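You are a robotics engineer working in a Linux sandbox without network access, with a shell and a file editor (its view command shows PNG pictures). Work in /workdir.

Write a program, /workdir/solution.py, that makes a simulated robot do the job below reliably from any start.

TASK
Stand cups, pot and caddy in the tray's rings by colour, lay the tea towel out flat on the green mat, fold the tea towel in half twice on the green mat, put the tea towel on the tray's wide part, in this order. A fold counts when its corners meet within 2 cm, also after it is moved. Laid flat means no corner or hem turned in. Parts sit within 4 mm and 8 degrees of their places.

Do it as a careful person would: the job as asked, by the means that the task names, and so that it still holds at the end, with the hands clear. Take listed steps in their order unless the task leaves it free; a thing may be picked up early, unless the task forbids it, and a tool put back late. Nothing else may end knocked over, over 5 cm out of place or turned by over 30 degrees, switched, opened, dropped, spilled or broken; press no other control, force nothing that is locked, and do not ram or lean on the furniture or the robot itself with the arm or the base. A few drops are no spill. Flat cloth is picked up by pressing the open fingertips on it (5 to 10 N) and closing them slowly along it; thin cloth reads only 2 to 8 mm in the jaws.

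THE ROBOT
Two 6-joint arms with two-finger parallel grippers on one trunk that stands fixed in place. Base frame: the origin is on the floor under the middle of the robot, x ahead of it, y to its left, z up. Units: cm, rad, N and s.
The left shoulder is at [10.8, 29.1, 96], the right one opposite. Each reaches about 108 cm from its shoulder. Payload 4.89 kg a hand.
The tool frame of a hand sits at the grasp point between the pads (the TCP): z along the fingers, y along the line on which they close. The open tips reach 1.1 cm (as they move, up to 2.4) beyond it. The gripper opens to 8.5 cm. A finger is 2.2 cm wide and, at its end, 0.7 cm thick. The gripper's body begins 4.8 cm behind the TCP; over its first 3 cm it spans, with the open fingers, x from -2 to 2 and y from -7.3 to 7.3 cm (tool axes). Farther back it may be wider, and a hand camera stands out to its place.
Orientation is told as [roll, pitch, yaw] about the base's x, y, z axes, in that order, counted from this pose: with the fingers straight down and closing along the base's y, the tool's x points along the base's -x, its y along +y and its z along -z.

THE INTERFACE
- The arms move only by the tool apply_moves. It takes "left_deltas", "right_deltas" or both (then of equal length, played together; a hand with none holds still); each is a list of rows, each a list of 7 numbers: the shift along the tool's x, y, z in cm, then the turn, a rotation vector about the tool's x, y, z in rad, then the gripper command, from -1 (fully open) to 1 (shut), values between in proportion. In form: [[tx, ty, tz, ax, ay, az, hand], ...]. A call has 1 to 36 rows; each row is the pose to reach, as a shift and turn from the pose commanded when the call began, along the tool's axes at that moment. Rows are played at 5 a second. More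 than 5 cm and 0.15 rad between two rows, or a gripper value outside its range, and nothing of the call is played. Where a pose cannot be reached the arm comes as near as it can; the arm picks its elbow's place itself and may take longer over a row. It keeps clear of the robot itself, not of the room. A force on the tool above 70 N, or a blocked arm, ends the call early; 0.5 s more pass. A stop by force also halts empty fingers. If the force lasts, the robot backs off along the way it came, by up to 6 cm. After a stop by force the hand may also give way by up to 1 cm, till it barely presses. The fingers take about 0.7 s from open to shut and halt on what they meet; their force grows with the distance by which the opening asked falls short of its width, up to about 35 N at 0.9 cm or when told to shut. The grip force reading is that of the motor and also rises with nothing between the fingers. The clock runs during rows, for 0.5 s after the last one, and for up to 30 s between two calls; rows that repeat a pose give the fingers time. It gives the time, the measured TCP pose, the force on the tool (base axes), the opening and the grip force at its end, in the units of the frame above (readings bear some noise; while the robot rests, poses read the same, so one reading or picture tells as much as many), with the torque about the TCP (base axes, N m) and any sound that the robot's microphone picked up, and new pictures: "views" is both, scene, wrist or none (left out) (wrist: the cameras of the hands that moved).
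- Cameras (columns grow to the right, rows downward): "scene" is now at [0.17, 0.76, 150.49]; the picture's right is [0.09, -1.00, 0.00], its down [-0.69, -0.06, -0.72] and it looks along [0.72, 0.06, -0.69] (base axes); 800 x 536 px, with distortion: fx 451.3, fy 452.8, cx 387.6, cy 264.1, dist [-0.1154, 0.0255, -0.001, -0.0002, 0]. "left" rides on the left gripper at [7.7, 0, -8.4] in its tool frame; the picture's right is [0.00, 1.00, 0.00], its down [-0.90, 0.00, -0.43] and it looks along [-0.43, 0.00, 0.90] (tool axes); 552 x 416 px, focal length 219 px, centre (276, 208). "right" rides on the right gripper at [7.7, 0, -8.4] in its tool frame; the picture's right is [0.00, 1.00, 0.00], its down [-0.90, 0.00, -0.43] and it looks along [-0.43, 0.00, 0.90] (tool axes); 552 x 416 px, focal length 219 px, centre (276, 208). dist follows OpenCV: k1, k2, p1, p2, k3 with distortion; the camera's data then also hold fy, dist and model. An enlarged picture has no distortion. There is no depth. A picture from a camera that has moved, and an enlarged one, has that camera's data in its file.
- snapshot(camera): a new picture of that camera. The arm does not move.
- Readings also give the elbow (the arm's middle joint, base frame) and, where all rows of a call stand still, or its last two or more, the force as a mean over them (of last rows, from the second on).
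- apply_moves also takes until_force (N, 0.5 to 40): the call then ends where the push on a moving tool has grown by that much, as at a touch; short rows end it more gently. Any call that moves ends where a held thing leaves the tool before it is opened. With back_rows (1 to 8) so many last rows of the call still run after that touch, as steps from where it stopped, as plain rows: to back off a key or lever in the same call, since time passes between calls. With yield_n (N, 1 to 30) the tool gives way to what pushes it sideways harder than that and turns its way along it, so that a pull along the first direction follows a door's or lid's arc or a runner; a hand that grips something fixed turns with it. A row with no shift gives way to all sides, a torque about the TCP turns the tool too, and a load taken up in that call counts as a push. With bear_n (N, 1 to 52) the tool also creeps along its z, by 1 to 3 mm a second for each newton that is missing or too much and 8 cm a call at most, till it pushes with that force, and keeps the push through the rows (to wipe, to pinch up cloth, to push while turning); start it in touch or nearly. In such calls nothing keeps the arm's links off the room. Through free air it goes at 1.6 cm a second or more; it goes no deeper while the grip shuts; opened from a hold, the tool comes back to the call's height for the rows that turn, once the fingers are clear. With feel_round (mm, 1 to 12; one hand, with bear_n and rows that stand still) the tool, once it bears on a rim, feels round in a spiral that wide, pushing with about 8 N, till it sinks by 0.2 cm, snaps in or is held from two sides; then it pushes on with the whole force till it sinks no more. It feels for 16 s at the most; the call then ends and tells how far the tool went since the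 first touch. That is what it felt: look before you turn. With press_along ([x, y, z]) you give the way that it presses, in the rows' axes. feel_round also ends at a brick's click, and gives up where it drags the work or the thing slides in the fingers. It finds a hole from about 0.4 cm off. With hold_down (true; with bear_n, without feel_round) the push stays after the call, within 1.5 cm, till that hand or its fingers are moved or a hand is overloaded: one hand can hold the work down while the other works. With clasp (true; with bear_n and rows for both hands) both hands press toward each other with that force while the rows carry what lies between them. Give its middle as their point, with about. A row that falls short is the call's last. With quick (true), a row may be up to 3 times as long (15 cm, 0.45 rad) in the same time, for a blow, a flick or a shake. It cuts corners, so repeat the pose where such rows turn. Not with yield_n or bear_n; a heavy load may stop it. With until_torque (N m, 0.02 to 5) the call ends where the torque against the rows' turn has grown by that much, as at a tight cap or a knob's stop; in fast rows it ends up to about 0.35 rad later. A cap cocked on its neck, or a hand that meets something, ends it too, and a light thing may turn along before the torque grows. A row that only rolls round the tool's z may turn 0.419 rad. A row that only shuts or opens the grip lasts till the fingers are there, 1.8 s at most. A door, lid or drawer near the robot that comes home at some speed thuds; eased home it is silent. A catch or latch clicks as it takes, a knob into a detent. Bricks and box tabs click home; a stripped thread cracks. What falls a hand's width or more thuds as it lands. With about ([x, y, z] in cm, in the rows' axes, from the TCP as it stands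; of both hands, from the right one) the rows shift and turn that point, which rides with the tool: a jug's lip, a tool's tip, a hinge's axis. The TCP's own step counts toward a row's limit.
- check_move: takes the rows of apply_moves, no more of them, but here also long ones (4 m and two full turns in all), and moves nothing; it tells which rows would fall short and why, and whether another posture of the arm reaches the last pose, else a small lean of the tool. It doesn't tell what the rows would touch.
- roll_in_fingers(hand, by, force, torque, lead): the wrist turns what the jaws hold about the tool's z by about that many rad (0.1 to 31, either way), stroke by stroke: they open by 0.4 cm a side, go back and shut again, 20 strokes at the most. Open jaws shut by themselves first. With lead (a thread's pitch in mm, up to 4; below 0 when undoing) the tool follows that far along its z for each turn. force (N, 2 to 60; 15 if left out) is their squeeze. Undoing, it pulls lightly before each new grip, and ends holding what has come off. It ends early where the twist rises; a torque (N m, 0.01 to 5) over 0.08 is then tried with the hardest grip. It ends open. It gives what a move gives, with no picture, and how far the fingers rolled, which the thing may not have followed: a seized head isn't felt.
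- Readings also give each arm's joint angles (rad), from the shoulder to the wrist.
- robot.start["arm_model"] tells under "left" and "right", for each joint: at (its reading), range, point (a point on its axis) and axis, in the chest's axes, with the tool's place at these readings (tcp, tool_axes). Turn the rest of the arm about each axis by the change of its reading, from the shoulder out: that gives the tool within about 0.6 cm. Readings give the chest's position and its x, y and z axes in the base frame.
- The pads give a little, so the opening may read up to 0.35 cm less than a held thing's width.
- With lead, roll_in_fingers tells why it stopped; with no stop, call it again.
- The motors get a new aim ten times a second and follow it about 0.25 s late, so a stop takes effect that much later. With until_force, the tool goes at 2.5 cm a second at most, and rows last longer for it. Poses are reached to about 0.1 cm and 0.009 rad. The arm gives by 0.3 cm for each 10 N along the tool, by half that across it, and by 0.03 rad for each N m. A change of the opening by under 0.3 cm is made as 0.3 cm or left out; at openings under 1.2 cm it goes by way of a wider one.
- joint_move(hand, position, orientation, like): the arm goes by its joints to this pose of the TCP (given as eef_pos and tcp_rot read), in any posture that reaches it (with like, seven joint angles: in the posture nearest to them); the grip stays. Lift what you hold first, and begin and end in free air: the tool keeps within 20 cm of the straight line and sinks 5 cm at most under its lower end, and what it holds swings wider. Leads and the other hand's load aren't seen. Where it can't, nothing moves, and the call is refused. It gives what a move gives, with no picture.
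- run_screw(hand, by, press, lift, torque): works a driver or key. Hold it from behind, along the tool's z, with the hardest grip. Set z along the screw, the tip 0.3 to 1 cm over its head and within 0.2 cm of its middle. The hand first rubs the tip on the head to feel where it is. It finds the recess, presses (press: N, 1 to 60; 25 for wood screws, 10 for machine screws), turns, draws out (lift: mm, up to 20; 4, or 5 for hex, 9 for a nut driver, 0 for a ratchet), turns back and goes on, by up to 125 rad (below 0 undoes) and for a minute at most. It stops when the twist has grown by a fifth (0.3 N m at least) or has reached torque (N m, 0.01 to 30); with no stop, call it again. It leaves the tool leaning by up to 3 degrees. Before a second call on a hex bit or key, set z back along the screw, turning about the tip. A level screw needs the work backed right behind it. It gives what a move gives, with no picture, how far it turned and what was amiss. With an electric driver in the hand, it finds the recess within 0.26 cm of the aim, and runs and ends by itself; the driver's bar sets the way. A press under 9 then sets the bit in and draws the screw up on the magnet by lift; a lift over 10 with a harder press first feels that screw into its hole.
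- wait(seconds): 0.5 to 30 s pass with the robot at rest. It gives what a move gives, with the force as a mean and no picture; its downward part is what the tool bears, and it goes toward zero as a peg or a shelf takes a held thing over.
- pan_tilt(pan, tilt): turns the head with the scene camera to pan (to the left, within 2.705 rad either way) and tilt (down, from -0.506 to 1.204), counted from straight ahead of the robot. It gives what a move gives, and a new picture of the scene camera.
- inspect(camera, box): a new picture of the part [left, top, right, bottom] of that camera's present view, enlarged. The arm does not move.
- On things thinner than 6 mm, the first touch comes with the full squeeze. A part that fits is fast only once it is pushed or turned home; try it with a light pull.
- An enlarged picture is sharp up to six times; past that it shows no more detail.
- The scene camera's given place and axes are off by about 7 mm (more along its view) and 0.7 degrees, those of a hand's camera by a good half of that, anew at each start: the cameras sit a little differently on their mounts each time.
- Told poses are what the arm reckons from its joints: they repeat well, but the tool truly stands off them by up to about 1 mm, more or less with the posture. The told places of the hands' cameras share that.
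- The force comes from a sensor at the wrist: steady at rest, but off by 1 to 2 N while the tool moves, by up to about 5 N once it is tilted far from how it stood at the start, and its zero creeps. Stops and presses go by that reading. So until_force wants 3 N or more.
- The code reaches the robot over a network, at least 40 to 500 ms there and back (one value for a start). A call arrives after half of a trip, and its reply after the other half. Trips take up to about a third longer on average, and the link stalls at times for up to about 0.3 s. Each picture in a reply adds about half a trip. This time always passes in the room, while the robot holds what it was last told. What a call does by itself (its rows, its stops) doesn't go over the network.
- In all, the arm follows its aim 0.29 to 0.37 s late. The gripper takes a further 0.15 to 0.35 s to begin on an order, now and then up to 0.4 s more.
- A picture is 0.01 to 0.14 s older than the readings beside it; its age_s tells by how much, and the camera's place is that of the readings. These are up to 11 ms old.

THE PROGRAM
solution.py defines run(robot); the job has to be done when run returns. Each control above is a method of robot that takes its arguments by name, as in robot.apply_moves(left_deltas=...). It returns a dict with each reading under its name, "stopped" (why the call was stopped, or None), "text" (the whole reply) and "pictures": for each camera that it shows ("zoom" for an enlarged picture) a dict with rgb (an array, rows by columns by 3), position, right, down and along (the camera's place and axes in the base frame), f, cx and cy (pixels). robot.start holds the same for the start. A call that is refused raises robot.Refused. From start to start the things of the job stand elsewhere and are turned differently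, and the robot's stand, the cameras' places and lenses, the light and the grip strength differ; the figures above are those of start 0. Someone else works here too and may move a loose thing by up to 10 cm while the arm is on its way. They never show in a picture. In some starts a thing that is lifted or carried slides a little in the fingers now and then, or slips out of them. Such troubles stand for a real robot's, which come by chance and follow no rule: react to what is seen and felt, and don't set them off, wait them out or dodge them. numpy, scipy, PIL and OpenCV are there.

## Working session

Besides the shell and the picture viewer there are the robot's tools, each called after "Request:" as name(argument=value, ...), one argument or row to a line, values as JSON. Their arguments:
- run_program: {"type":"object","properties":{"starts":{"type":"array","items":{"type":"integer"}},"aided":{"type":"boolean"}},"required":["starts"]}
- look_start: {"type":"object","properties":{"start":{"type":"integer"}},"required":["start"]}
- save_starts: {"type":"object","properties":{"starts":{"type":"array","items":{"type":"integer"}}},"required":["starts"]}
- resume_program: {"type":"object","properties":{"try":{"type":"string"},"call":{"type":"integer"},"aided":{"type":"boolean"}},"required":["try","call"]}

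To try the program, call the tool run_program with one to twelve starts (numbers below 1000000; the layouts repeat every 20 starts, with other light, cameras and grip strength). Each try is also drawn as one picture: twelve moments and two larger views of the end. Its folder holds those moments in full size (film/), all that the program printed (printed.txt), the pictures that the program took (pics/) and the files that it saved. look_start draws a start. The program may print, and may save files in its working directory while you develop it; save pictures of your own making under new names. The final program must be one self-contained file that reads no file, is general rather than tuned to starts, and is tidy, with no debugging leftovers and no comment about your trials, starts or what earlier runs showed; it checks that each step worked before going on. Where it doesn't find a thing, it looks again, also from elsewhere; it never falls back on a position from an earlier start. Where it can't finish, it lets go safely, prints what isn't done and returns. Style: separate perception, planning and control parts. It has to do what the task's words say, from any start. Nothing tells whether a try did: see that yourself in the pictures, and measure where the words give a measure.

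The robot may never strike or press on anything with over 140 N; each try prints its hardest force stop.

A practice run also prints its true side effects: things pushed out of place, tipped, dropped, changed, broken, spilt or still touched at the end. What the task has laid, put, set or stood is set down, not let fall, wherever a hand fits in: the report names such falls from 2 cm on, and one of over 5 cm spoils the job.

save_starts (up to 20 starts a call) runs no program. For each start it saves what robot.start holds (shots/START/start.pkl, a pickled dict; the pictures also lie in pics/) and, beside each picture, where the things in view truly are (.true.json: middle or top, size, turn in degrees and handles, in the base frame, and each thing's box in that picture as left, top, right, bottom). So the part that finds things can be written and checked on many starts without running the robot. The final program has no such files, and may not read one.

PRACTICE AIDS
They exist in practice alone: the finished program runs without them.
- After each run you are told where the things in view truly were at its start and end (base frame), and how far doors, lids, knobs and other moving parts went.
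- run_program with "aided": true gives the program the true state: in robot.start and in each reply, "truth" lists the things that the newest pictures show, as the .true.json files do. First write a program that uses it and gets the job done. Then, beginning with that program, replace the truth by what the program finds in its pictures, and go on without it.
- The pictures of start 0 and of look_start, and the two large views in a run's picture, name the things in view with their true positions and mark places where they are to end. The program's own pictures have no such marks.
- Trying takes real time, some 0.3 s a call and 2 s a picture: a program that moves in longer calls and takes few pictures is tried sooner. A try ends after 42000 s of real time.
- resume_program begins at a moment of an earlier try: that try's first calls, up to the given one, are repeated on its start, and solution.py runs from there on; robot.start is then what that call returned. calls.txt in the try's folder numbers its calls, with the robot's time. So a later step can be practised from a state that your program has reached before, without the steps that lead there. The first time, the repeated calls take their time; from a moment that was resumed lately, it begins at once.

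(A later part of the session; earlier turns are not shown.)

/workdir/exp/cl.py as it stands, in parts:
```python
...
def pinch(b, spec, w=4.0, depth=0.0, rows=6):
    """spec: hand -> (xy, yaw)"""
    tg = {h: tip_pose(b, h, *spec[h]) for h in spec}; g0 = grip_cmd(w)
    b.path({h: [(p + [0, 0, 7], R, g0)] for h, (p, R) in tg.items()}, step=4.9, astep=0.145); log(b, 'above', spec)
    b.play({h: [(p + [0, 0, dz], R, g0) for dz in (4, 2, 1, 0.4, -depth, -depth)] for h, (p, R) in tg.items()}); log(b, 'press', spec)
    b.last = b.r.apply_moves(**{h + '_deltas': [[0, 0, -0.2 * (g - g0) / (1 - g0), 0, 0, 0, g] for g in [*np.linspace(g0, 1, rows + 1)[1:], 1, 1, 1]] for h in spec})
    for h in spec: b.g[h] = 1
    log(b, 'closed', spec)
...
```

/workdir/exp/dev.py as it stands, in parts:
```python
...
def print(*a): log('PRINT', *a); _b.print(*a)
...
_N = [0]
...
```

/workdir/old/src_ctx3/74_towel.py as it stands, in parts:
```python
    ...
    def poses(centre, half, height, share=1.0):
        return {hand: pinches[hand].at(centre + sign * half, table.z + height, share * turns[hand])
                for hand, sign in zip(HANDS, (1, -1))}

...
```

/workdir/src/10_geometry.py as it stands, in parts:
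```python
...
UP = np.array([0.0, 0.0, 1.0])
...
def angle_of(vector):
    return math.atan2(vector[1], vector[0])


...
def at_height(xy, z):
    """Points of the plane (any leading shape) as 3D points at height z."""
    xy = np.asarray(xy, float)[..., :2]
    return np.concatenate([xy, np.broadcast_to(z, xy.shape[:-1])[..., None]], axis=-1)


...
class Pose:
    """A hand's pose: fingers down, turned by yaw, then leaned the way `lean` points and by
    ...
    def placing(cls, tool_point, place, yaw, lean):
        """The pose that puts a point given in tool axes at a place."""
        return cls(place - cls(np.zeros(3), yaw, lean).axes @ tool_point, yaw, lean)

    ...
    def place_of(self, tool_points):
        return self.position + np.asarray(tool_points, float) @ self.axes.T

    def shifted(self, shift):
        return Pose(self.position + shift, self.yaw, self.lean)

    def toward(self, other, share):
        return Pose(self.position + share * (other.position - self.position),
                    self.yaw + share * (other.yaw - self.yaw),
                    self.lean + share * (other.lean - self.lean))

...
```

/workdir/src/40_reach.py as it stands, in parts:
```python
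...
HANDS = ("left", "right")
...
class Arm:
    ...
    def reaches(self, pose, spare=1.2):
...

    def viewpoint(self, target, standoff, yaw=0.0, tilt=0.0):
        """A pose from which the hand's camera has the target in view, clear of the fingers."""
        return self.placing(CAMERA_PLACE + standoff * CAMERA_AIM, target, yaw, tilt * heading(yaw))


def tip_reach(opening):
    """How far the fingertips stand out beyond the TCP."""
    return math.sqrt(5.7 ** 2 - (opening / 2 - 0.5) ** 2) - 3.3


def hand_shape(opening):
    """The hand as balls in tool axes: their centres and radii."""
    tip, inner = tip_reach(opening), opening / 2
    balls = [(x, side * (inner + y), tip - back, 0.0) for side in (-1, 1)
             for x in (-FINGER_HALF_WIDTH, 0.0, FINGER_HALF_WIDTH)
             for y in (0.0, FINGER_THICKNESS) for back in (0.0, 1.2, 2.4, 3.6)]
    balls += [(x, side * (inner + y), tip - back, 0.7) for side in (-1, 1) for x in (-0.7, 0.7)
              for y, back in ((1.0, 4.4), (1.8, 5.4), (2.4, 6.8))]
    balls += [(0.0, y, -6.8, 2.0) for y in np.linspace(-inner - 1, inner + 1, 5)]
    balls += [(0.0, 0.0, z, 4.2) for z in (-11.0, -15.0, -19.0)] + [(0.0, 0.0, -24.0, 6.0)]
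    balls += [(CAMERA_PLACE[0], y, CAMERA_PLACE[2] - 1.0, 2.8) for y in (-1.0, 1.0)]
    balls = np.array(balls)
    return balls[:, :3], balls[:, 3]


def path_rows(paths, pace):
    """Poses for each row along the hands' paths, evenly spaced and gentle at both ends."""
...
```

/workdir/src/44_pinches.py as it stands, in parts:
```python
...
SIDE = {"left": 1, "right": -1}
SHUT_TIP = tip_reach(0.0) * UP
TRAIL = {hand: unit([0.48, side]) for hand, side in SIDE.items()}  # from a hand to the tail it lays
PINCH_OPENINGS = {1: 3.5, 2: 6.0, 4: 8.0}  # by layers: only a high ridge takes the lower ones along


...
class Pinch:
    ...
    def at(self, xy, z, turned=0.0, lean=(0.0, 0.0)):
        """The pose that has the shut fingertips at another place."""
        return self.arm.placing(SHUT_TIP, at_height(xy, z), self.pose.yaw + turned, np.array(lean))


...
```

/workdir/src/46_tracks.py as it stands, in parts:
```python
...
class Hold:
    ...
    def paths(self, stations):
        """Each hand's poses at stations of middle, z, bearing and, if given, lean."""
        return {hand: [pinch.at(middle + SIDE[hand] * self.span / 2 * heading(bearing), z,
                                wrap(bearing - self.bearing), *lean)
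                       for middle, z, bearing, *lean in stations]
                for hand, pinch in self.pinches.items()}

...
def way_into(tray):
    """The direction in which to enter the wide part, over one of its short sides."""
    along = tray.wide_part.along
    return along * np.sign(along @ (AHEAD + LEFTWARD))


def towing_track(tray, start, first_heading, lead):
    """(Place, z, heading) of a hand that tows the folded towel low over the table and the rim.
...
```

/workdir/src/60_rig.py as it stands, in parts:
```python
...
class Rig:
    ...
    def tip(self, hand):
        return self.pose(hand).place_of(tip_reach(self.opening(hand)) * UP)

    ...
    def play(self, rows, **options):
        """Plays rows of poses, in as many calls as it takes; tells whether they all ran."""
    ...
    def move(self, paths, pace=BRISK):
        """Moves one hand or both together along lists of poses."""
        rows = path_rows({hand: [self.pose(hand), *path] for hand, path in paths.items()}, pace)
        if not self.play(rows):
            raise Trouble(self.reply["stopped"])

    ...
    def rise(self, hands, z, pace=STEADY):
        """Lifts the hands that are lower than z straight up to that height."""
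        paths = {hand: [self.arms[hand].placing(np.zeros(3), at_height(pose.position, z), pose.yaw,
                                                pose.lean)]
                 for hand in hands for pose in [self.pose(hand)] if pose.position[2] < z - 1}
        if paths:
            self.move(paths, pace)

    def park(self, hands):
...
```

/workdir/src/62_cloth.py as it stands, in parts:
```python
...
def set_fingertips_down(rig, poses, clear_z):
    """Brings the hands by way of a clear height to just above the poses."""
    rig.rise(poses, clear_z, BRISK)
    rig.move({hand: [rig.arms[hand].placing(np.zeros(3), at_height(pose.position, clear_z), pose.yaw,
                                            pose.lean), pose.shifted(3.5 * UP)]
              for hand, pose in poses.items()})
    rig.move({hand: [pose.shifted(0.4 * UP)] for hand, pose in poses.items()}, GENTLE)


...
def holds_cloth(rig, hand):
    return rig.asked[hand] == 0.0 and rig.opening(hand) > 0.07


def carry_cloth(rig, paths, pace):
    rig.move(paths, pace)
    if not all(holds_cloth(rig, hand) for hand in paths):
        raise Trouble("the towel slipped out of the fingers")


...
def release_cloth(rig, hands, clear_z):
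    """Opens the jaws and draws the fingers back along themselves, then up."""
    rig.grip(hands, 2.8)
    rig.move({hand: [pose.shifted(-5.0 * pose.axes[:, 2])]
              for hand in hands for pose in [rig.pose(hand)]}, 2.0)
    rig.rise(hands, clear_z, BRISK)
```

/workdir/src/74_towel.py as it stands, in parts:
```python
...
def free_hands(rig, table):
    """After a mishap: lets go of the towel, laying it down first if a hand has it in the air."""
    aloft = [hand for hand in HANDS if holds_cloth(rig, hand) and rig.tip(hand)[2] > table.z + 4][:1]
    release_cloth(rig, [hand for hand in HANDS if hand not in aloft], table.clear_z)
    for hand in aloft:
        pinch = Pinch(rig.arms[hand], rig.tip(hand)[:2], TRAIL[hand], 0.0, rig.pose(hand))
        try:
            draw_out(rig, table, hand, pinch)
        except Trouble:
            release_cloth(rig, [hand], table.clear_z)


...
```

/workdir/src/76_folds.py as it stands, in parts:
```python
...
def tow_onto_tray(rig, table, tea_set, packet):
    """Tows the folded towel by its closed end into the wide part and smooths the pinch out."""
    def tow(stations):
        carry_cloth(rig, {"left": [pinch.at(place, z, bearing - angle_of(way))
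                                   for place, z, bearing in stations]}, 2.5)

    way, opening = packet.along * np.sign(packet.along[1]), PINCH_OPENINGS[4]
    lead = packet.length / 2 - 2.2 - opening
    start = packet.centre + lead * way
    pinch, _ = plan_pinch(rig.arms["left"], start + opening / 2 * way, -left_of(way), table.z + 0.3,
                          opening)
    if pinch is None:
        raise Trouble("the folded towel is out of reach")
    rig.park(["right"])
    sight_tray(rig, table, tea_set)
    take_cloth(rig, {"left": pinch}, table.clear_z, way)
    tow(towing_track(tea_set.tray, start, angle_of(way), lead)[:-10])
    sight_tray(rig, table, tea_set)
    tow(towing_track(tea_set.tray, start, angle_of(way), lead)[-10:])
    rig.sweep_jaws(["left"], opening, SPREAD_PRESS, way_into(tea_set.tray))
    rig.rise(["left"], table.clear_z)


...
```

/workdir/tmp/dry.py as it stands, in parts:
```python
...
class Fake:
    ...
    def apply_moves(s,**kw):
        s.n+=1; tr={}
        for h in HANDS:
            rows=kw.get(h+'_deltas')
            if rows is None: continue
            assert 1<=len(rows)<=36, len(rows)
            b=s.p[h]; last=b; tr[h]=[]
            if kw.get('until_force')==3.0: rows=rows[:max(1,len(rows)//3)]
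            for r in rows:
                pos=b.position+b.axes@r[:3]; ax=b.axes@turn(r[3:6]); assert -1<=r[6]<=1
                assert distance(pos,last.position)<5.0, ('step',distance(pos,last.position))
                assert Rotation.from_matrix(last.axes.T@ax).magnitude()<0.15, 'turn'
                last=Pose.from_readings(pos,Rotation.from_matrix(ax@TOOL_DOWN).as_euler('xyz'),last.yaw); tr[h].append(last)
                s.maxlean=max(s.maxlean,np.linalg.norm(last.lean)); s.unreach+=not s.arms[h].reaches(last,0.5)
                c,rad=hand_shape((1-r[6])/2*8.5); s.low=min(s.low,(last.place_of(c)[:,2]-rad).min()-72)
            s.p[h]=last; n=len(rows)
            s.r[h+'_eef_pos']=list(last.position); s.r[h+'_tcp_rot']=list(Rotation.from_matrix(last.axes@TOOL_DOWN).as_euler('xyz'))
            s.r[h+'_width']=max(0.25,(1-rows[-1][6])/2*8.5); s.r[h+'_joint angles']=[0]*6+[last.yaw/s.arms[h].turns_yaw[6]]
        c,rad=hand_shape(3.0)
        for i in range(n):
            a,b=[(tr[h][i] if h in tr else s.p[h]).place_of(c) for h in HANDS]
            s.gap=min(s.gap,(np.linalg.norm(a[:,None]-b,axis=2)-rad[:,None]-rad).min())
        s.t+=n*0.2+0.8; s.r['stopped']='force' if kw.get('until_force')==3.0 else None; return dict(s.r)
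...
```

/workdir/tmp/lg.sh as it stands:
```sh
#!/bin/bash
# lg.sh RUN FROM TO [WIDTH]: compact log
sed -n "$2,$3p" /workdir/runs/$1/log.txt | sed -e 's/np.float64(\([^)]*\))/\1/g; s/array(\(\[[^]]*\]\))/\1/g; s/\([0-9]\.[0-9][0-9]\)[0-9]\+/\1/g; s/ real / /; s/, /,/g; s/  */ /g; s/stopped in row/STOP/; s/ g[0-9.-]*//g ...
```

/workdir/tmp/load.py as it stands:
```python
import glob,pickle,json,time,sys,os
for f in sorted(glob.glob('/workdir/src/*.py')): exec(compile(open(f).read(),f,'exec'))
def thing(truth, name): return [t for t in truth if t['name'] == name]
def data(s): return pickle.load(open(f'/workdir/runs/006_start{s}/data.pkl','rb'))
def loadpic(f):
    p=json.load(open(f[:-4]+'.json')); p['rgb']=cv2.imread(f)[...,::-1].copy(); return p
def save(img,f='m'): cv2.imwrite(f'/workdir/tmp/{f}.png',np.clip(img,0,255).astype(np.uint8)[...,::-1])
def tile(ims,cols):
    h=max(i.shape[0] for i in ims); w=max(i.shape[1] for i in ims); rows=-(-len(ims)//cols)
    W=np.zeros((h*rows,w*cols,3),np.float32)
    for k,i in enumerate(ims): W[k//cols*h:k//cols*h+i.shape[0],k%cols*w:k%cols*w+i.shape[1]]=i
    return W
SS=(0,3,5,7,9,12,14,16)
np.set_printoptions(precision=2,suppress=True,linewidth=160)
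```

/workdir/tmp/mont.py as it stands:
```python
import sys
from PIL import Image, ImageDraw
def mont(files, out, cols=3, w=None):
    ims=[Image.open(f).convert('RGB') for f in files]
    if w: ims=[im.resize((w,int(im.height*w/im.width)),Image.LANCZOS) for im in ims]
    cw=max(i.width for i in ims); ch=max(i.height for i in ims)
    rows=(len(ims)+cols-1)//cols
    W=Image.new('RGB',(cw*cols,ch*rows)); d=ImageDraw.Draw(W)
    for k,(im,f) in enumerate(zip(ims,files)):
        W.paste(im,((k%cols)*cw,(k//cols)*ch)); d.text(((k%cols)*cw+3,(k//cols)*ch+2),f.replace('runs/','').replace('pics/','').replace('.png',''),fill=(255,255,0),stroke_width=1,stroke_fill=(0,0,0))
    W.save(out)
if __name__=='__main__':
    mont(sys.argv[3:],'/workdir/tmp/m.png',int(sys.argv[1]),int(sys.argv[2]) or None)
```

```bash
cd /workdir; python3 - <<'EOF'
p='src/76_folds.py'; s=open(p).read()
s=s.replace('''    def tow(stations):
        carry_cloth(rig, {"left": [pinch.at(place, z, bearing - angle_of(way))
                                   for place, z, bearing in stations]}, 2.5)
''','''    def tow(part):
        beyond = opening / 2 * way_into(tea_set.tray)
        stations = towing_track(tea_set.tray, start, angle_of(way), lead)[part]
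        carry_cloth(rig, {"left": [
            pinch.at(place + beyond, z, bearing - angle_of(way)).shifted(-at_height(beyond, 0.0))
            for place, z, bearing in stations]}, 2.5)
''')
s=s.replace("tow(towing_track(tea_set.tray, start, angle_of(way), lead)[:-10])","tow(slice(None, -10))")
s=s.replace("tow(towing_track(tea_set.tray, start, angle_of(way), lead)[-10:])","tow(slice(-10, None))")
open(p,'w').write(s)
p='tmp/dry.py'; s=open(p).read()
s=s.replace("s.unreach+=not s.arms[h].reaches(last,0.5)","s.unreach+=not s.arms[h].reaches(last,0.5)\n                if not s.arms[h].reaches(last,0.5) and len(sys.argv)>1: print('unreach',h,last.position,last.yaw,last.lean,[f.name for f in traceback.extract_stack()[1:-3]])")
open(p,'w').write(s)
EOF
python3 tmp/dry.py 0 4 9 11 17 2>&1 | sed 's/ low0.[0-9]//g' | cut -c1-300
```

```text
0 | [ 89.  -15.2] | fetch: t25 lean0.48 gap13 | spread: t27 lean0.32 gap13 | slide: t15 lean0.15 gap26 | f1: t23 lean0.28 gap8 | f2: t25 lean0.60 gap6 low-0.2 | tow: t30 lean0.16 gap35 low-0.5 | end: t12 lean0.16 gap83 low11.4
4 | [ 89.  -15.2] | fetch: t25 lean0.52 gap13 | spread: t27 lean0.32 gap13 | slide: t15 lean0.15 gap26 | f1: t23 lean0.28 gap8 | f2: t25 lean0.60 gap6 low-0.2 | tow: t30 lean0.20 gap35 low-0.5 | end: t11 lean0.20 gap88 low11.2
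unreach left [93.32 12.46 77.38] -0.80785409455408 [ 0. -0.] ['tow_onto_tray', 'tow', 'carry_cloth', 'move']
unreach left [97.29 20.1  79.9 ] -0.5497194970696073 [ 0.08 -0.02] ['tow_onto_tray', 'tow', 'carry_cloth', 'move']
unreach left [97.73 22.24 80.67] -0.4552846136997264 [ 0.08 -0.01] ['tow_onto_tray', 'tow', 'carry_cloth', 'move']
unreach left [ 95.43  41.31 100.15] 0.0 [ 0.08 -0.  ] ['free_hands', 'release_cloth', 'move']
9 | [ 84.  -10.2] | fetch: t24 lean0.32 gap13 | spread: t27 lean0.12 gap13 | slide: t15 lean0.00 gap26 | f1: t23 lean0.12 gap8 | f2: t25 lean0.60 gap6 low-0.2 | tow: t29 lean0.08 gap37 low-0.5 UNREACH3 | end: t10 lean0.08 gap90 low13.1 UNREACH1
unreach left [93.21 10.85 77.66] -0.7923682525844358 [0. 0.] ['tow_onto_tray', 'tow', 'carry_cloth', 'move']
unreach left [94.35 12.65 78.45] -0.743574319011199 [ 0.04 -0.01] ['tow_onto_tray', 'tow', 'carry_cloth', 'move']
unreach left [95.24 14.62 79.24] -0.6583616988523144 [ 0.04 -0.01] ['tow_onto_tray', 'tow', 'carry_cloth', 'move']
unreach left [95.78 16.7  80.03] -0.5508545281553618 [ 0.04 -0.01] ['tow_onto_tray', 'tow', 'carry_cloth', 'move']
unreach left [96.15 18.82 80.68] -0.45087902925722645 [ 0.04 -0.01] ['tow_onto_tray', 'tow', 'carry_cloth', 'move']
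unreach left [96.36 20.97 80.68] -0.3576723185465278 [ 0.04 -0.01] ['tow_onto_tray', 'tow', 'carry_cloth', 'move']
unreach left [94.55 37.61 99.55] 5.293543381412746e-13 [ 0.04 -0.  ] ['free_hands', 'release_cloth', 'move']
unreach left [ 94.53  37.61 100.21] 5.293543381412746e-13 [ 0.04 -0.  ] ['free_hands', 'release_cloth', 'move']
11 | [ 79.  -15.2] | fetch: t24 lean0.24 gap7 | spread: t27 lean0.08 gap8 | slide: t15 lean0.00 gap26 | f1: t23 lean0.04 gap9 | f2: t25 lean0.60 gap6 low-0.2 | tow: t29 lean0.04 gap30 low-0.5 UNREACH6 | end: t10 lean0.04 gap86 low13.2 UNREACH2
17 | [ 84.  -25.2] | fetch: t25 lean0.56 gap5 | spread: t27 lean0.55 gap6 | slide: t15 lean0.19 gap26 | f1: t23 lean0.44 gap9 | f2: t25 lean0.60 gap6 low-0.2 | tow: t30 lean0.24 gap25 low-0.5 | end: t12 lean0.24 gap71 low11.0
```

```bash
cd /workdir; python3 - <<'EOF'
p='src/76_folds.py'; s=open(p).read()
s=s.replace('''    def tow(part):
        beyond = opening / 2 * way_into(tea_set.tray)
        stations = towing_track(tea_set.tray, start, angle_of(way), lead)[part]
        carry_cloth(rig, {"left": [
            pinch.at(place + beyond, z, bearing - angle_of(way)).shifted(-at_height(beyond, 0.0))
            for place, z, bearing in stations]}, 2.5)
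''','''    def tow(part):
        spare = opening / 2 * way_into(tea_set.tray)  # room for the move that opens the pinch
        carry_cloth(rig, {"left": [
            pinch.at(place + spare, z, bearing - angle_of(way)).shifted(-at_height(spare, 0.0))
            for place, z, bearing in towing_track(tea_set.tray, start, angle_of(way), lead)[part]]}, 2.5)
''')
open(p,'w').write(s)
p='src/40_reach.py'; s=open(p).read()
s=s.replace('''    def viewpoint(self''','''    def eased(self, pose):
        """The pose itself or, if it is a little too far, leaned outward about the fingertips."""
        if self.reaches(pose, 0.7):
            return pose
        return self.placing(SHUT_TIP, pose.place_of(SHUT_TIP), pose.yaw, pose.lean)

    def viewpoint(self''')
s=s.replace('''def hand_shape(opening):''','''SHUT_TIP = tip_reach(0.0) * UP


def hand_shape(opening):''')
open(p,'w').write(s)
p='src/44_pinches.py'; s=open(p).read()
s=s.replace("SHUT_TIP = tip_reach(0.0) * UP\n","")
open(p,'w').write(s)
p='src/60_rig.py'; s=open(p).read()
s=s.replace('''        rows = path_rows({hand: [self.pose(hand), *path] for hand, path in paths.items()}, pace)
        if not self.play(rows):
''','''        paths = {hand: [self.pose(hand), *map(self.arms[hand].eased, path)]
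                 for hand, path in paths.items()}
        if paths and not self.play(path_rows(paths, pace)):
''')
s=s.replace('''        paths = {hand: [self.arms[hand].placing(np.zeros(3), at_height(pose.position, z), pose.yaw,
                                                pose.lean)]
                 for hand in hands for pose in [self.pose(hand)] if pose.position[2] < z - 1}
        if paths:
            self.move(paths, pace)
''','''        poses = {hand: self.pose(hand) for hand in hands}
        self.move({hand: [pose.raised_to(z)] for hand, pose in poses.items()
                   if pose.position[2] < z - 1}, pace)
''')
open(p,'w').write(s)
p='src/10_geometry.py'; s=open(p).read()
s=s.replace('''    def toward(self, other''','''    def raised_to(self, z):
        return Pose(at_height(self.position, z), self.yaw, self.lean)

    def toward(self, other''')
open(p,'w').write(s)
p='src/62_cloth.py'; s=open(p).read()
s=s.replace('''    rig.move({hand: [rig.arms[hand].placing(np.zeros(3), at_height(pose.position, clear_z), pose.yaw,
                                            pose.lean), pose.shifted(3.5 * UP)]
              for hand, pose in poses.items()})
''','''    rig.move({hand: [pose.raised_to(clear_z), pose.shifted(3.5 * UP)]
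              for hand, pose in poses.items()})
''')
open(p,'w').write(s)
p='src/74_towel.py'; s=open(p).read()
s=s.replace('''    release_cloth(rig, [hand for hand in HANDS if hand not in aloft], table.clear_z)
''','''    release_cloth(rig, [hand for hand in HANDS if hand not in aloft and (
        holds_cloth(rig, hand) or rig.tip(hand)[2] < table.z + 6)], table.clear_z)
''')
open(p,'w').write(s)
EOF
python3 tmp/dry.py 2>&1 | sed 's/ low[-0-9.]*//g; s/ gap[0-9][0-9]//g' | cut -c1-300 | grep -i 'unreach\|error\|troub\|^0'
cat > exp/y1.py <<'EOF'
# full chain, fail fast
CAP[0] = 5400
_fh = free_hands; _tr = [0]
def free_hands(rig, table):
    _tr[0] += 1
    if _tr[0] > 2: raise RuntimeError('dev: third trouble')
    _fh(rig, table)
_lm = look_at_mat
def look_at_mat(rig, table):
    if _N[0] > 11: raise RuntimeError('dev: too many looks')
    return _lm(rig, table)
EOF
./build.sh dev exp/y1.py
```

```text
0 | [ 89.  -15.2] | fetch: t25 lean0.48 | spread: t27 lean0.32 | slide: t15 lean0.15 | f1: t23 lean0.28 gap8 | f2: t25 lean0.60 gap6 | tow: t30 lean0.12 | end: t8 lean0.12
2189 solution.py
```

Request:
run_program(
  starts=[1,0,15,12],
  aided=true,
)

```text
start 1: the program crashed; ended at 271 s after 128 calls; force stops 0; side effects: tea towel on the floor; picture: runs/020_start1/film.png
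truly, at the start (base frame, cm): tea tray middle [89.1, 35.4, 73.0], turned -1.0 degrees; small tea cup middle [64.2, 16.4, 74.6], turned -98.0 degrees; small tea cup middle [93.2, 15.1, 74.6], turned 136.0 degrees; sugar pot middle [53.0, 20.7, 74.8], turned 40.0 degrees; tea caddy middle [80.2, 15.9, 74.8], turned 12.0 degrees; tea towel middle [62.6, 38.7, 73.8], its own corners [[67.2, 50.2, 72.1], [59.4, 44.7, 72.1], [65.4, 24.5, 72.1], [63.4, 33.5, 75.0]], 22% lying open; green mat top [79.0, -15.2, 72.0], turned -90.0 degrees; tray's wide part top [92.9, 35.3, 72.6], turned -1.0 degrees
truly, at the end (base frame, cm): tea tray middle [89.1, 35.4, 73.0], turned -1.0 degrees; small tea cup middle [78.9, 25.2, 75.2], turned -98.0 degrees; small tea cup middle [78.9, 32.1, 75.2], turned 136.0 degrees; sugar pot middle [79.0, 38.9, 75.4], turned 40.0 degrees; tea caddy middle [79.2, 45.7, 75.4], turned 12.0 degrees; tea towel middle [47.5, -13.6, 1.3], its own corners [[49.7, -23.6, 3.1], [36.6, -4.9, 1.3], [48.6, 4.0, 1.2], [47.8, -19.3, 0.1]], 27% lying open; green mat top [79.0, -15.2, 72.0], turned -90.0 degrees; tray's wide part top [92.9, 35.3, 72.6], turned -1.0 degrees; folded yellow t-shirt middle [63.8, -61.4, 75.1], turned 1.0 degrees; folded yellow t-shirt middle [63.5, -61.6, 73.0], turned -1.0 degrees
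Looking again: the towel was not found.
Looking again: the towel was not found.
Looking again: the towel was not found.
Traceback (most recent call last):
  File "solution.py", line 1915, in lay_flat
    fetch_towel(rig, table, tea_set, misses)
    ~~~~~~~~~~~^^^^^^^^^^^^^^^^^^^^^^^^^^^^^
  File "solution.py", line 2159, in g
    return f(*a, **k)
  File "solution.py", line 1829, in fetch_towel
    raise Trouble("the towel was not found")
<run_path>.Trouble: the towel was not found

During handling of the above exception, another exception occurred:

Traceback (most recent call last):
  File "solution.py", line 2186, in run
    try: _run(_Spy(robot))
         ~~~~^^^^^^^^^^^^^
  File "solution.py", line 2057, in run
    fold_onto_tray(rig, table, tea_set)
    ~~~~~~~~~~~~~~^^^^^^^^^^^^^^^^^^^^^
  File "solution.py", line 2159, in g
    return f(*a, **k)
  File "solution.py", line 2020, in fold_onto_tray
    flat = lay_flat(rig, table, tea_set)
  File "solution.py", line 1923, in lay_flat
    free_hands(rig, table)
    ~~~~~~~~~~^^^^^^^^^^^^
  File "solution.py", line 2178, in free_hands
    if _tr[0] > 2: raise RuntimeError('dev: third trouble')
                   ^^^^^^^^^^^^^^^^^^^^^^^^^^^^^^^^^^^^^^^^
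RuntimeError: dev: third trouble

start 0: the program crashed; ended at 333 s after 134 calls; force stops 0; side effects: tea towel on the floor; picture: runs/020_start0/film.png
truly, at the start (base frame, cm): tea tray middle [95.0, 37.6, 73.0], turned -90.0 degrees; small tea cup middle [75.8, 15.7, 74.6], turned 102.0 degrees; small tea cup middle [94.4, 15.8, 74.6], turned -115.0 degrees; sugar pot middle [66.0, 18.6, 74.8], turned -113.0 degrees; tea caddy middle [85.2, 15.7, 74.8], turned 167.0 degrees; tea towel middle [72.8, 36.7, 73.8], its own corners [[71.5, 49.4, 72.2], [67.0, 41.7, 72.1], [78.2, 22.4, 72.1], [68.9, 30.4, 74.0]], 19% lying open; green mat top [89.0, -15.2, 72.0], turned -90.0 degrees; tray's wide part top [95.0, 33.8, 72.6], turned -90.0 degrees
truly, at the end (base frame, cm): tea tray middle [95.0, 37.6, 73.0], turned -90.0 degrees; small tea cup middle [91.8, 47.6, 75.2], turned 103.0 degrees; small tea cup middle [84.9, 47.8, 75.2], turned -115.0 degrees; sugar pot middle [98.4, 47.6, 75.4], turned -113.0 degrees; tea caddy middle [105.4, 47.7, 75.4], turned 167.0 degrees; tea towel middle [61.6, -10.3, 2.1], its own corners [[50.1, -13.2, 2.9], [57.2, -19.0, 0.3], [63.6, -4.3, 0.1], [65.6, -24.3, 0.2]], 19% lying open; green mat top [89.0, -15.2, 72.0], turned -90.0 degrees; tray's wide part top [95.0, 33.8, 72.6], turned -90.0 degrees; folded yellow t-shirt middle [73.8, -61.4, 75.1], turned 1.0 degrees; folded yellow t-shirt middle [73.5, -61.6, 73.0], turned -1.0 degrees
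Looking again: stopped in row 13 (left hand): the held thing left the tool; the commanded pose is now the measured one.
Looking again: the towel was not found.
Looking again: the towel was not found.
Traceback (most recent call last):
  File "solution.py", line 1915, in lay_flat
    fetch_towel(rig, table, tea_set, misses)
    ~~~~~~~~~~~^^^^^^^^^^^^^^^^^^^^^^^^^^^^^
  File "solution.py", line 2159, in g
    return f(*a, **k)
  File "solution.py", line 1829, in fetch_towel
    raise Trouble("the towel was not found")
<run_path>.Trouble: the towel was not found

During handling of the above exception, another exception occurred:

Traceback (most recent call last):
  File "solution.py", line 2186, in run
    try: _run(_Spy(robot))
         ~~~~^^^^^^^^^^^^^
  File "solution.py", line 2057, in run
    fold_onto_tray(rig, table, tea_set)
    ~~~~~~~~~~~~~~^^^^^^^^^^^^^^^^^^^^^
  File "solution.py", line 2159, in g
    return f(*a, **k)
  File "solution.py", line 2020, in fold_onto_tray
    flat = lay_flat(rig, table, tea_set)
  File "solution.py", line 1923, in lay_flat
    free_hands(rig, table)
    ~~~~~~~~~~^^^^^^^^^^^^
  File "solution.py", line 2178, in free_hands
    if _tr[0] > 2: raise RuntimeError('dev: third trouble')
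                   ^^^^^^^^^^^^^^^^^^^^^^^^^^^^^^^^^^^^^^^^
RuntimeError: dev: third trouble

start 15: the program ran to its end; ended at 240 s after 107 calls; force stops 0; side effects: none; picture: runs/020_start15/film.png
truly, at the start (base frame, cm): tea tray middle [91.6, 26.4, 73.0], turned 3.0 degrees; small tea cup middle [70.6, 5.5, 74.6], turned -68.0 degrees; small tea cup middle [89.1, 4.9, 74.6], turned -69.0 degrees; sugar pot middle [60.0, 4.1, 74.8], turned -88.0 degrees; tea caddy middle [81.2, 6.3, 74.8], turned -90.0 degrees; tea towel middle [66.7, 28.5, 74.0], its own corners [[68.6, 39.7, 72.1], [62.7, 33.1, 72.1], [71.3, 13.9, 72.1], [61.3, 25.7, 74.1]], 20% lying open; green mat top [84.0, -25.2, 72.0], turned -90.0 degrees; tray's wide part top [95.4, 26.6, 72.6], turned 3.0 degrees; teapot lid middle [92.9, 65.3, 86.9], turned 110.0 degrees; teapot middle [93.0, 65.0, 79.9], turned 110.0 degrees; microfibre cloth middle [65.1, 72.9, 74.3], its own corners [[47.4, 88.7, 74.3], [49.5, 56.4, 74.3], [81.8, 57.8, 74.4], [79.7, 90.0, 74.3]], 100% lying open
truly, at the end (base frame, cm): tea tray middle [91.6, 26.4, 73.0], turned 3.0 degrees; small tea cup middle [81.9, 15.8, 75.2], turned -68.0 degrees; small tea cup middle [81.7, 22.6, 75.2], turned -89.0 degrees; sugar pot middle [67.9, 21.4, 75.2], turned 150.0 degrees; tea caddy middle [81.2, 6.3, 74.8], turned -90.0 degrees; tea towel middle [66.2, 28.7, 73.7], its own corners [[68.6, 39.7, 72.1], [62.5, 33.5, 72.1], [68.3, 12.9, 72.1], [59.8, 26.7, 73.9]], 20% lying open; green mat top [84.0, -25.2, 72.0], turned -90.0 degrees; tray's wide part top [95.4, 26.6, 72.6], turned 3.0 degrees; microfibre cloth middle [65.1, 72.9, 74.3], its own corners [[47.4, 88.7, 74.3], [49.5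, 56.4, 74.3], [81.8, 57.8, 74.4], [79.7, 90.0, 74.3]], 100% lying open; folded yellow t-shirt middle [68.8, -71.4, 75.1], turned 1.0 degrees; folded yellow t-shirt middle [68.5, -71.6, 73.0], turned -1.0 degrees
Looking again: the cup is not between the fingers.
Looking again: stopped in row 6 (left hand): the held thing left the tool; the commanded pose is now the measured one.
Looking again: stopped in row 6 (left hand): the held thing left the tool; the commanded pose is now the measured one.
Looking again: stopped in row 9 (left hand): the held thing left the tool; the commanded pose is now the measured one.
Looking again: the pot is not between the fingers.
Stopped: stopped in row 7 (left hand): the held thing left the tool; the commanded pose is now the measured one. Not done: stand cups, pot and caddy in their rings; spread the towel, fold it twice and put it on the tray; make sure that cups, pot and caddy still stand in their rings.

start 12: the program crashed; ended at 497 s after 195 calls; force stops 0; side effects: tea towel on the floor; picture: runs/020_start12/film.png
truly, at the start (base frame, cm): tea tray middle [92.1, 35.1, 73.0], turned -174.0 degrees; small tea cup middle [71.8, 16.8, 74.6], turned -85.0 degrees; small tea cup middle [93.1, 14.6, 74.6], turned 79.0 degrees; sugar pot middle [61.6, 15.9, 74.8], turned -38.0 degrees; tea caddy middle [79.7, 14.8, 74.8], turned -91.0 degrees; tea towel middle [64.2, 35.3, 74.0], its own corners [[63.6, 48.1, 72.2], [58.5, 40.0, 72.1], [68.4, 21.0, 72.1], [63.8, 31.2, 76.1]], 19% lying open; green mat top [84.0, -15.2, 72.0], turned -90.0 degrees; tray's wide part top [88.4, 34.7, 72.6], turned -174.0 degrees; teapot lid middle [92.9, 75.3, 86.9], turned 110.0 degrees; microfibre cloth middle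 [65.1, 82.9, 74.3], its own corners [[47.4, 98.7, 74.3], [49.5, 66.4, 74.3], [81.8, 67.8, 74.4], [79.7, 100.0, 74.3]], 100% lying open; teapot middle [93.0, 75.0, 79.9], turned 110.0 degrees
truly, at the end (base frame, cm): tea tray middle [92.1, 35.1, 73.0], turned -174.0 degrees; small tea cup middle [101.7, 39.6, 75.2], turned -85.0 degrees; small tea cup middle [101.0, 46.4, 75.2], turned 79.0 degrees; sugar pot middle [102.4, 32.8, 75.4], turned -38.0 degrees; tea caddy middle [103.2, 26.1, 75.4], turned -91.0 degrees; tea towel middle [53.6, -17.0, 0.9], its own corners [[52.6, 2.3, 0.1], [60.9, 1.0, 1.5], [62.5, -37.7, 0.1], [42.2, -20.8, 0.8]], 44% lying open; green mat top [84.0, -15.2, 72.0], turned -90.0 degrees; tray's wide part top [88.4, 34.7, 72.6], turned -174.0 degrees; teapot lid middle [92.9, 75.3, 86.9], turned 110.0 degrees; teapot middle [93.0, 75.0, 79.9], turned 110.0 degrees; folded yellow t-shirt middle [68.8, -61.4, 75.1], turned 1.0 degrees; folded yellow t-shirt middle [68.5, -61.6, 73.0], turned -1.0 degrees
Looking again: stopped in row 5 (right hand): the held thing left the tool; the commanded pose is now the measured one.
Looking again: the fingers did not catch the towel.
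Looking again: the fingers cannot get at the towel.
Traceback (most recent call last):
  File "solution.py", line 1915, in lay_flat
    fetch_towel(rig, table, tea_set, misses)
    ~~~~~~~~~~~^^^^^^^^^^^^^^^^^^^^^^^^^^^^^
  File "solution.py", line 2159, in g
    return f(*a, **k)
  File "solution.py", line 1833, in fetch_towel
    raise Trouble("the fingers cannot get at the towel")
<run_path>.Trouble: the fingers cannot get at the towel

During handling of the above exception, another exception occurred:

Traceback (most recent call last):
  File "solution.py", line 2186, in run
    try: _run(_Spy(robot))
         ~~~~^^^^^^^^^^^^^
  File "solution.py", line 2057, in run
    fold_onto_tray(rig, table, tea_set)
    ~~~~~~~~~~~~~~^^^^^^^^^^^^^^^^^^^^^
  File "solution.py", line 2159, in g
    return f(*a, **k)
  File "solution.py", line 2020, in fold_onto_tray
    flat = lay_flat(rig, table, tea_set)
  File "solution.py", line 1923, in lay_flat
    free_hands(rig, table)
    ~~~~~~~~~~^^^^^^^^^^^^
  File "solution.py", line 2178, in free_hands
    if _tr[0] > 2: raise RuntimeError('dev: third trouble')
                   ^^^^^^^^^^^^^^^^^^^^^^^^^^^^^^^^^^^^^^^^
RuntimeError: dev: third trouble
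```

```bash
cd /workdir; n=$(grep -n 'STAGE fold_onto_tray' runs/020_start1/log.txt | cut -d: -f1); tmp/lg.sh 020_start1 $n $((n+60)) 250
```

```text
STAGE fold_onto_tray after call 82
 83 555 t 166.2 n14 l [57.98,33.86,96.1] [ 0. 0. -0.6] F[-0.2,-0.4,-0.1] w8.47 r [67.09,-15.17,114.13] [-0. -0. 0.] F[-0.3,0.0,-0.3] w8.52 
 84 pic right towel [[67.2,50.2,72.1],[59.4,44.7,72.1],[65.4,24.5,72.1],[63.4,33.5,75.0]] 0.22 78.9
 > look_at_mat top1 area 0 SPREAD [ 9.5 9.2 17.1 21.1 25.8 11.9]
 > flat_outline None
STAGE fetch_towel after call 84
 85 564 t 169.2 n11 l [47.98,61.99,103.89] [-0.01 -0. -0. ] F[-0.2,-0.5,0.0] w8.47 r [49.76,-49.95,103.94] [ 0. -0. -0.01] F[0.1,0.4,-0.2] w8.52 
 86 pic scene towel [[67.2,50.2,72.1],[59.4,44.7,72.1],[65.4,24.5,72.1],[63.4,33.5,75.0]] 0.22 78.9
 87 573 t 171.9 n9 l [67.37,38.63,108.1] [0.01 0.2 0.01] F[-0.6,0.2,-0.2] w8.47 
 88 pic left towel [[67.2,50.2,72.1],[59.4,44.7,72.1],[65.4,24.5,72.1],[63.4,33.5,75.0]] 0.22 78.9
 89 580 t 173.9 n6 l [68.5,44.11,92.29] [ 0. 0.2 -0. ] F[-0.4,0.1,0.0] w8.47 
 90 pic left towel [[67.2,50.2,72.1],[59.4,44.7,72.1],[65.4,24.5,72.1],[63.4,33.5,75.0]] 0.22 78.9
 > plan_fetch {'left': ([63.71,48.73],'yaw',-1.66,'lean',[-0.,-0.],'op',3.5)}
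 91 598 t 178.3 n18 l [63.73,48.68,77.84] [ 0. -0. -1.66] F[-0.6,0.0,0.0] w3.48 
 92 618 t 180.2 n6 l [63.72,48.71,74.83] [ 0.01 -0. -1.66] F[-0.1,0.0,2.8] w3.53 
 93 747 t 188.9 n11 l [63.8,48.79,74.97] [ 0.01 0. -1.66] F[-0.4,-0.8,8.6] w0.6 
 94 763 t 189.8 n1 r [50.0,-50.02,104.02] [0. 0. 0.] F[-0.4,0.3,0.1] w8.52 
 95 832 t 194.9 n21 l [72.37,26.02,124.28] [-0.11 -0.07 0.54] F[-1.0,-0.3,-0.3] w0.41 
 96 902 t 200.4 n24 l [57.5,-34.58,76.02] [-0.03 0.02 1.13] F[-1.0,0.3,0.3] w0.36 
 97 916 t 201.8 n1 l [57.5,-34.58,76.02] [-0.03 0.02 1.13] F[-0.9,0.3,0.1] w2.81 
 98 927 t 203.4 n5 l [57.39,-34.39,81.0] [-0.03 0.02 1.13] F[-0.3,-0.2,-0.5] w2.76 
 99 929 t 204.3 n1 l [57.38,-34.34,84.98] [-0.07 0.04 1.13] F[-0.9,-0.3,-0.1] w2.76 
100 940 t 208.5 n17 l [58.12,33.79,96.17] [ 0. -0.01 -0.61] F[-0.6,-0.4,0.2] w2.76 r [67.07,-15.28,114.06] [0. 0. 0.] F[0.5,-0.1,-0.1] w8.52 
101 pic right towel [[51.9,-36.3,72.1],[66.0,-26.8,72.1],[70.7,-0.7,72.1],[69.1,-2.9,72.5]] 0.28 77.2
 > look_at_mat top2 area 345 [ 64.1 -20.04] 40.2 x 9.9 dir 53 misfit 5.8 SPREAD [17. 2.7 37.6 26.5 40.3 24.1]
 > flat_outline None
STAGE open_further after call 101
 > plan_spread {'left': ([72.57,-3.32],'yaw',-2.04,'lean',[-0.,-0.],'op',3.5),'right': ([ 54.71,-37.57],'yaw',1.1,'lean',[0.,0.],'op',3.5)}
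STAGE spread_out after call 101
102 954 t 212.5 n15 l [72.62,-3.28,77.54] [-0.01 0. -2.04] F[-0.9,-0.4,0.0] w3.48 r [54.5,-37.48,77.88] [0.01 0. 1.09] F[-0.2,0.1,0.7] w3.48 
103 964 t 214.4 n6 l [72.5,-3.29,74.79] [-0. -0. -2.04] F[-1.0,-0.3,0.2] w3.48 r [54.73,-37.59,74.78] [-0. -0. 1.09] F[-0.5,0.2,0.5] w3.48 
104 1061 t 222.3 n11 l [72.68,-3.38,74.69] [ 0.01 -0.01 -2.04] F[0.7,-1.7,6.7] w0.55 r [54.8,-37.55,74.55] [-0.01 0. 1.1 ] F[-8.2,1.1,30.1] w0.67 
105 1110 t 226.5 n17 l [83.32,3.32,101.27] [ 0.03 -0.01 -1.56] F[-1.0,-0.3,-0.9] w0.31 r [83.4,-33.86,101.41] [-0. 0. 1.57] F[-0.4,0.3,0.0] w0.67 
106 1152 t 230.0 n28 l [83.3,6.68,101.35] [ 0.03 -0.01 -1.57] F[-0.4,-0.7,-0.2] w0.31 r [83.45,-37.27,101.43] [-0. 0. 1.57] F[-0.8,0.1,0.3] w0.29 STOP 15 (right hand): the force on the tool changed by as mu
 > pull_taut 43.91
107 1203 t 234.1 n17 l [48.65,6.35,76.44] [-0. 0. -1.56] F[-0.2,-0.1,-0.4] w0.31 r [48.52,-36.98,76.64] [0. 0. 1.58] F[0.0,0.5,-0.2] w0.29 
108 1219 t 235.8 n1 l [48.66,6.36,76.44] [-0. 0. -1.56] F[-0.2,0.0,-0.2] w2.81 r [48.54,-36.96,76.65] [0. 0. 1.58] F[0.2,0.3,-0.1] w2.76 
109 1225 t 237.5 n5 l [48.64,6.38,81.37] [-0. 0. -1.56] F[-0.3,-0.5,-0.9] w2.83 r [48.5,-36.92,81.6] [0. 0. 1.58] F[-0.5,0.3,-0.1] w2.76 
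110 1227 t 238.4 n1 l [48.64,6.39,85.1] [ 0. 0. -1.56] F[-0.7,-0.1,-0.6] w2.83 r [48.54,-36.97,85.07] [0. 0. 1.58] F[-0.2,0.4,-0.2] w2.76 
111 1237 t 241.9 n14 l [57.9,33.79,96.09] [-0. -0.01 -0.6 ] F[-0.8,-0.4,-0.4] w2.83 r [67.03,-15.3,114.21] [0. 0. 0.] F[-0.3,-0.2,0.0] w2.76 
112 pic right towel [[49.7,-23.6,3.1],[36.6,-4.9,1.3],[48.6,4.0,1.2],[47.8,-19.3,0.1]] 0.27 4.8
 > look_at_mat top3 area 0 SPREAD [22.8 23.3 4.7 14.9 27.6 18.2]
 > flat_outline None
STAGE fetch_towel after call 112
113 1244 t 245.0 n11 l [48.05,61.98,104.09] [ 0. -0. -0.] F[-0.5,-0.4,0.0] w2.83 r [49.9,-50.0,103.92] [ 0. -0. 0.] F[0.2,0.9,0.3] w2.76 
114 pic scene towel [[49.7,-23.6,3.1],[36.6,-4.9,1.3],[48.6,4.0,1.2],[47.8,-19.3,0.1]] 0.27 4.8
115 1256 t 249.3 n13 l [81.43,22.73,108.06] [-0. 0.16 0. ] F[-0.8,-0.2,0.1] w2.81 
116 pic left towel [[49.7,-23.6,3.1],[36.6,-4.9,1.3],[48.6,4.0,1.2],[47.8,-19.3,0.1]] 0.27 4.8
PRINT Looking again: the towel was not found.
STAGE free_hands after call 116
117 1266 t 253.2 n11 l [57.97,33.63,96.2] [-0.01 0. -0.6 ] F[-0.6,-0.2,-0.1] w2.83 r [67.16,-15.29,114.0] [-0.01 0. -0.01] F[-0.2,0.0,0.3] w2.76 
118 pic right towel [[49.7,-23.6,3.1],[36.6,-4.9,1.3],[48.6,4.0,1.2],[47.8,-19.3,0.1]] 0.27 4.8
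 > look_at_mat top4 area 0 SPREAD [22.8 23.3 4.7 14.9 27.6 18.2]
 > flat_outline None
STAGE fetch_towel after call 118
119 1275 t 256.3 n11 l [48.05,62.03,103.97] [-0. -0. -0.] F[-0.4,-0.6,-0.2] w2.83 r [49.97,-50.0,103.99] [ 0.01 -0. 0. ] F[0.1,0.1,0.4] w2.76 
120 pic scene towel [[49.7,-23.6,3.1],[36.6,-4.9,1.3],[48.6,4.0,1.2],[47.8,-19.3,0.1]] 0.27 4.8
121 1287 t 260.6 n13 l [81.27,22.7,108.18] [-0.01 0.16 -0. ] F[-0.8,-0.1,-0.7] w2.83 
122 pic left towel [[49.7,-23.6,3.1],[36.6,-4.9,1.3],[48.6,4.0,1.2],[47.8,-19.3,0.1]] 0.27 4.8
PRINT Looking again: the towel was not found.
STAGE free_hands after call 122
```

```bash
cd /workdir; python3 tmp/mont.py 4 400 $(ls runs/020_start{1,0,12}/top*.png); ls runs/020_start*/top*.png
```

```text
runs/020_start0/top01.png
runs/020_start0/top02.png
runs/020_start0/top03.png
runs/020_start0/top04.png
runs/020_start0/top05.png
runs/020_start1/top01.png
runs/020_start1/top02.png
runs/020_start1/top03.png
runs/020_start1/top04.png
runs/020_start1/top05.png
runs/020_start12/top01.png
runs/020_start12/top02.png
runs/020_start12/top03.png
runs/020_start12/top04.png
runs/020_start12/top05.png
runs/020_start12/top06.png
runs/020_start12/top07.png
runs/020_start12/top08.png
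runs/020_start12/top09.png
runs/020_start12/top10.png
runs/020_start12/top11.png
```

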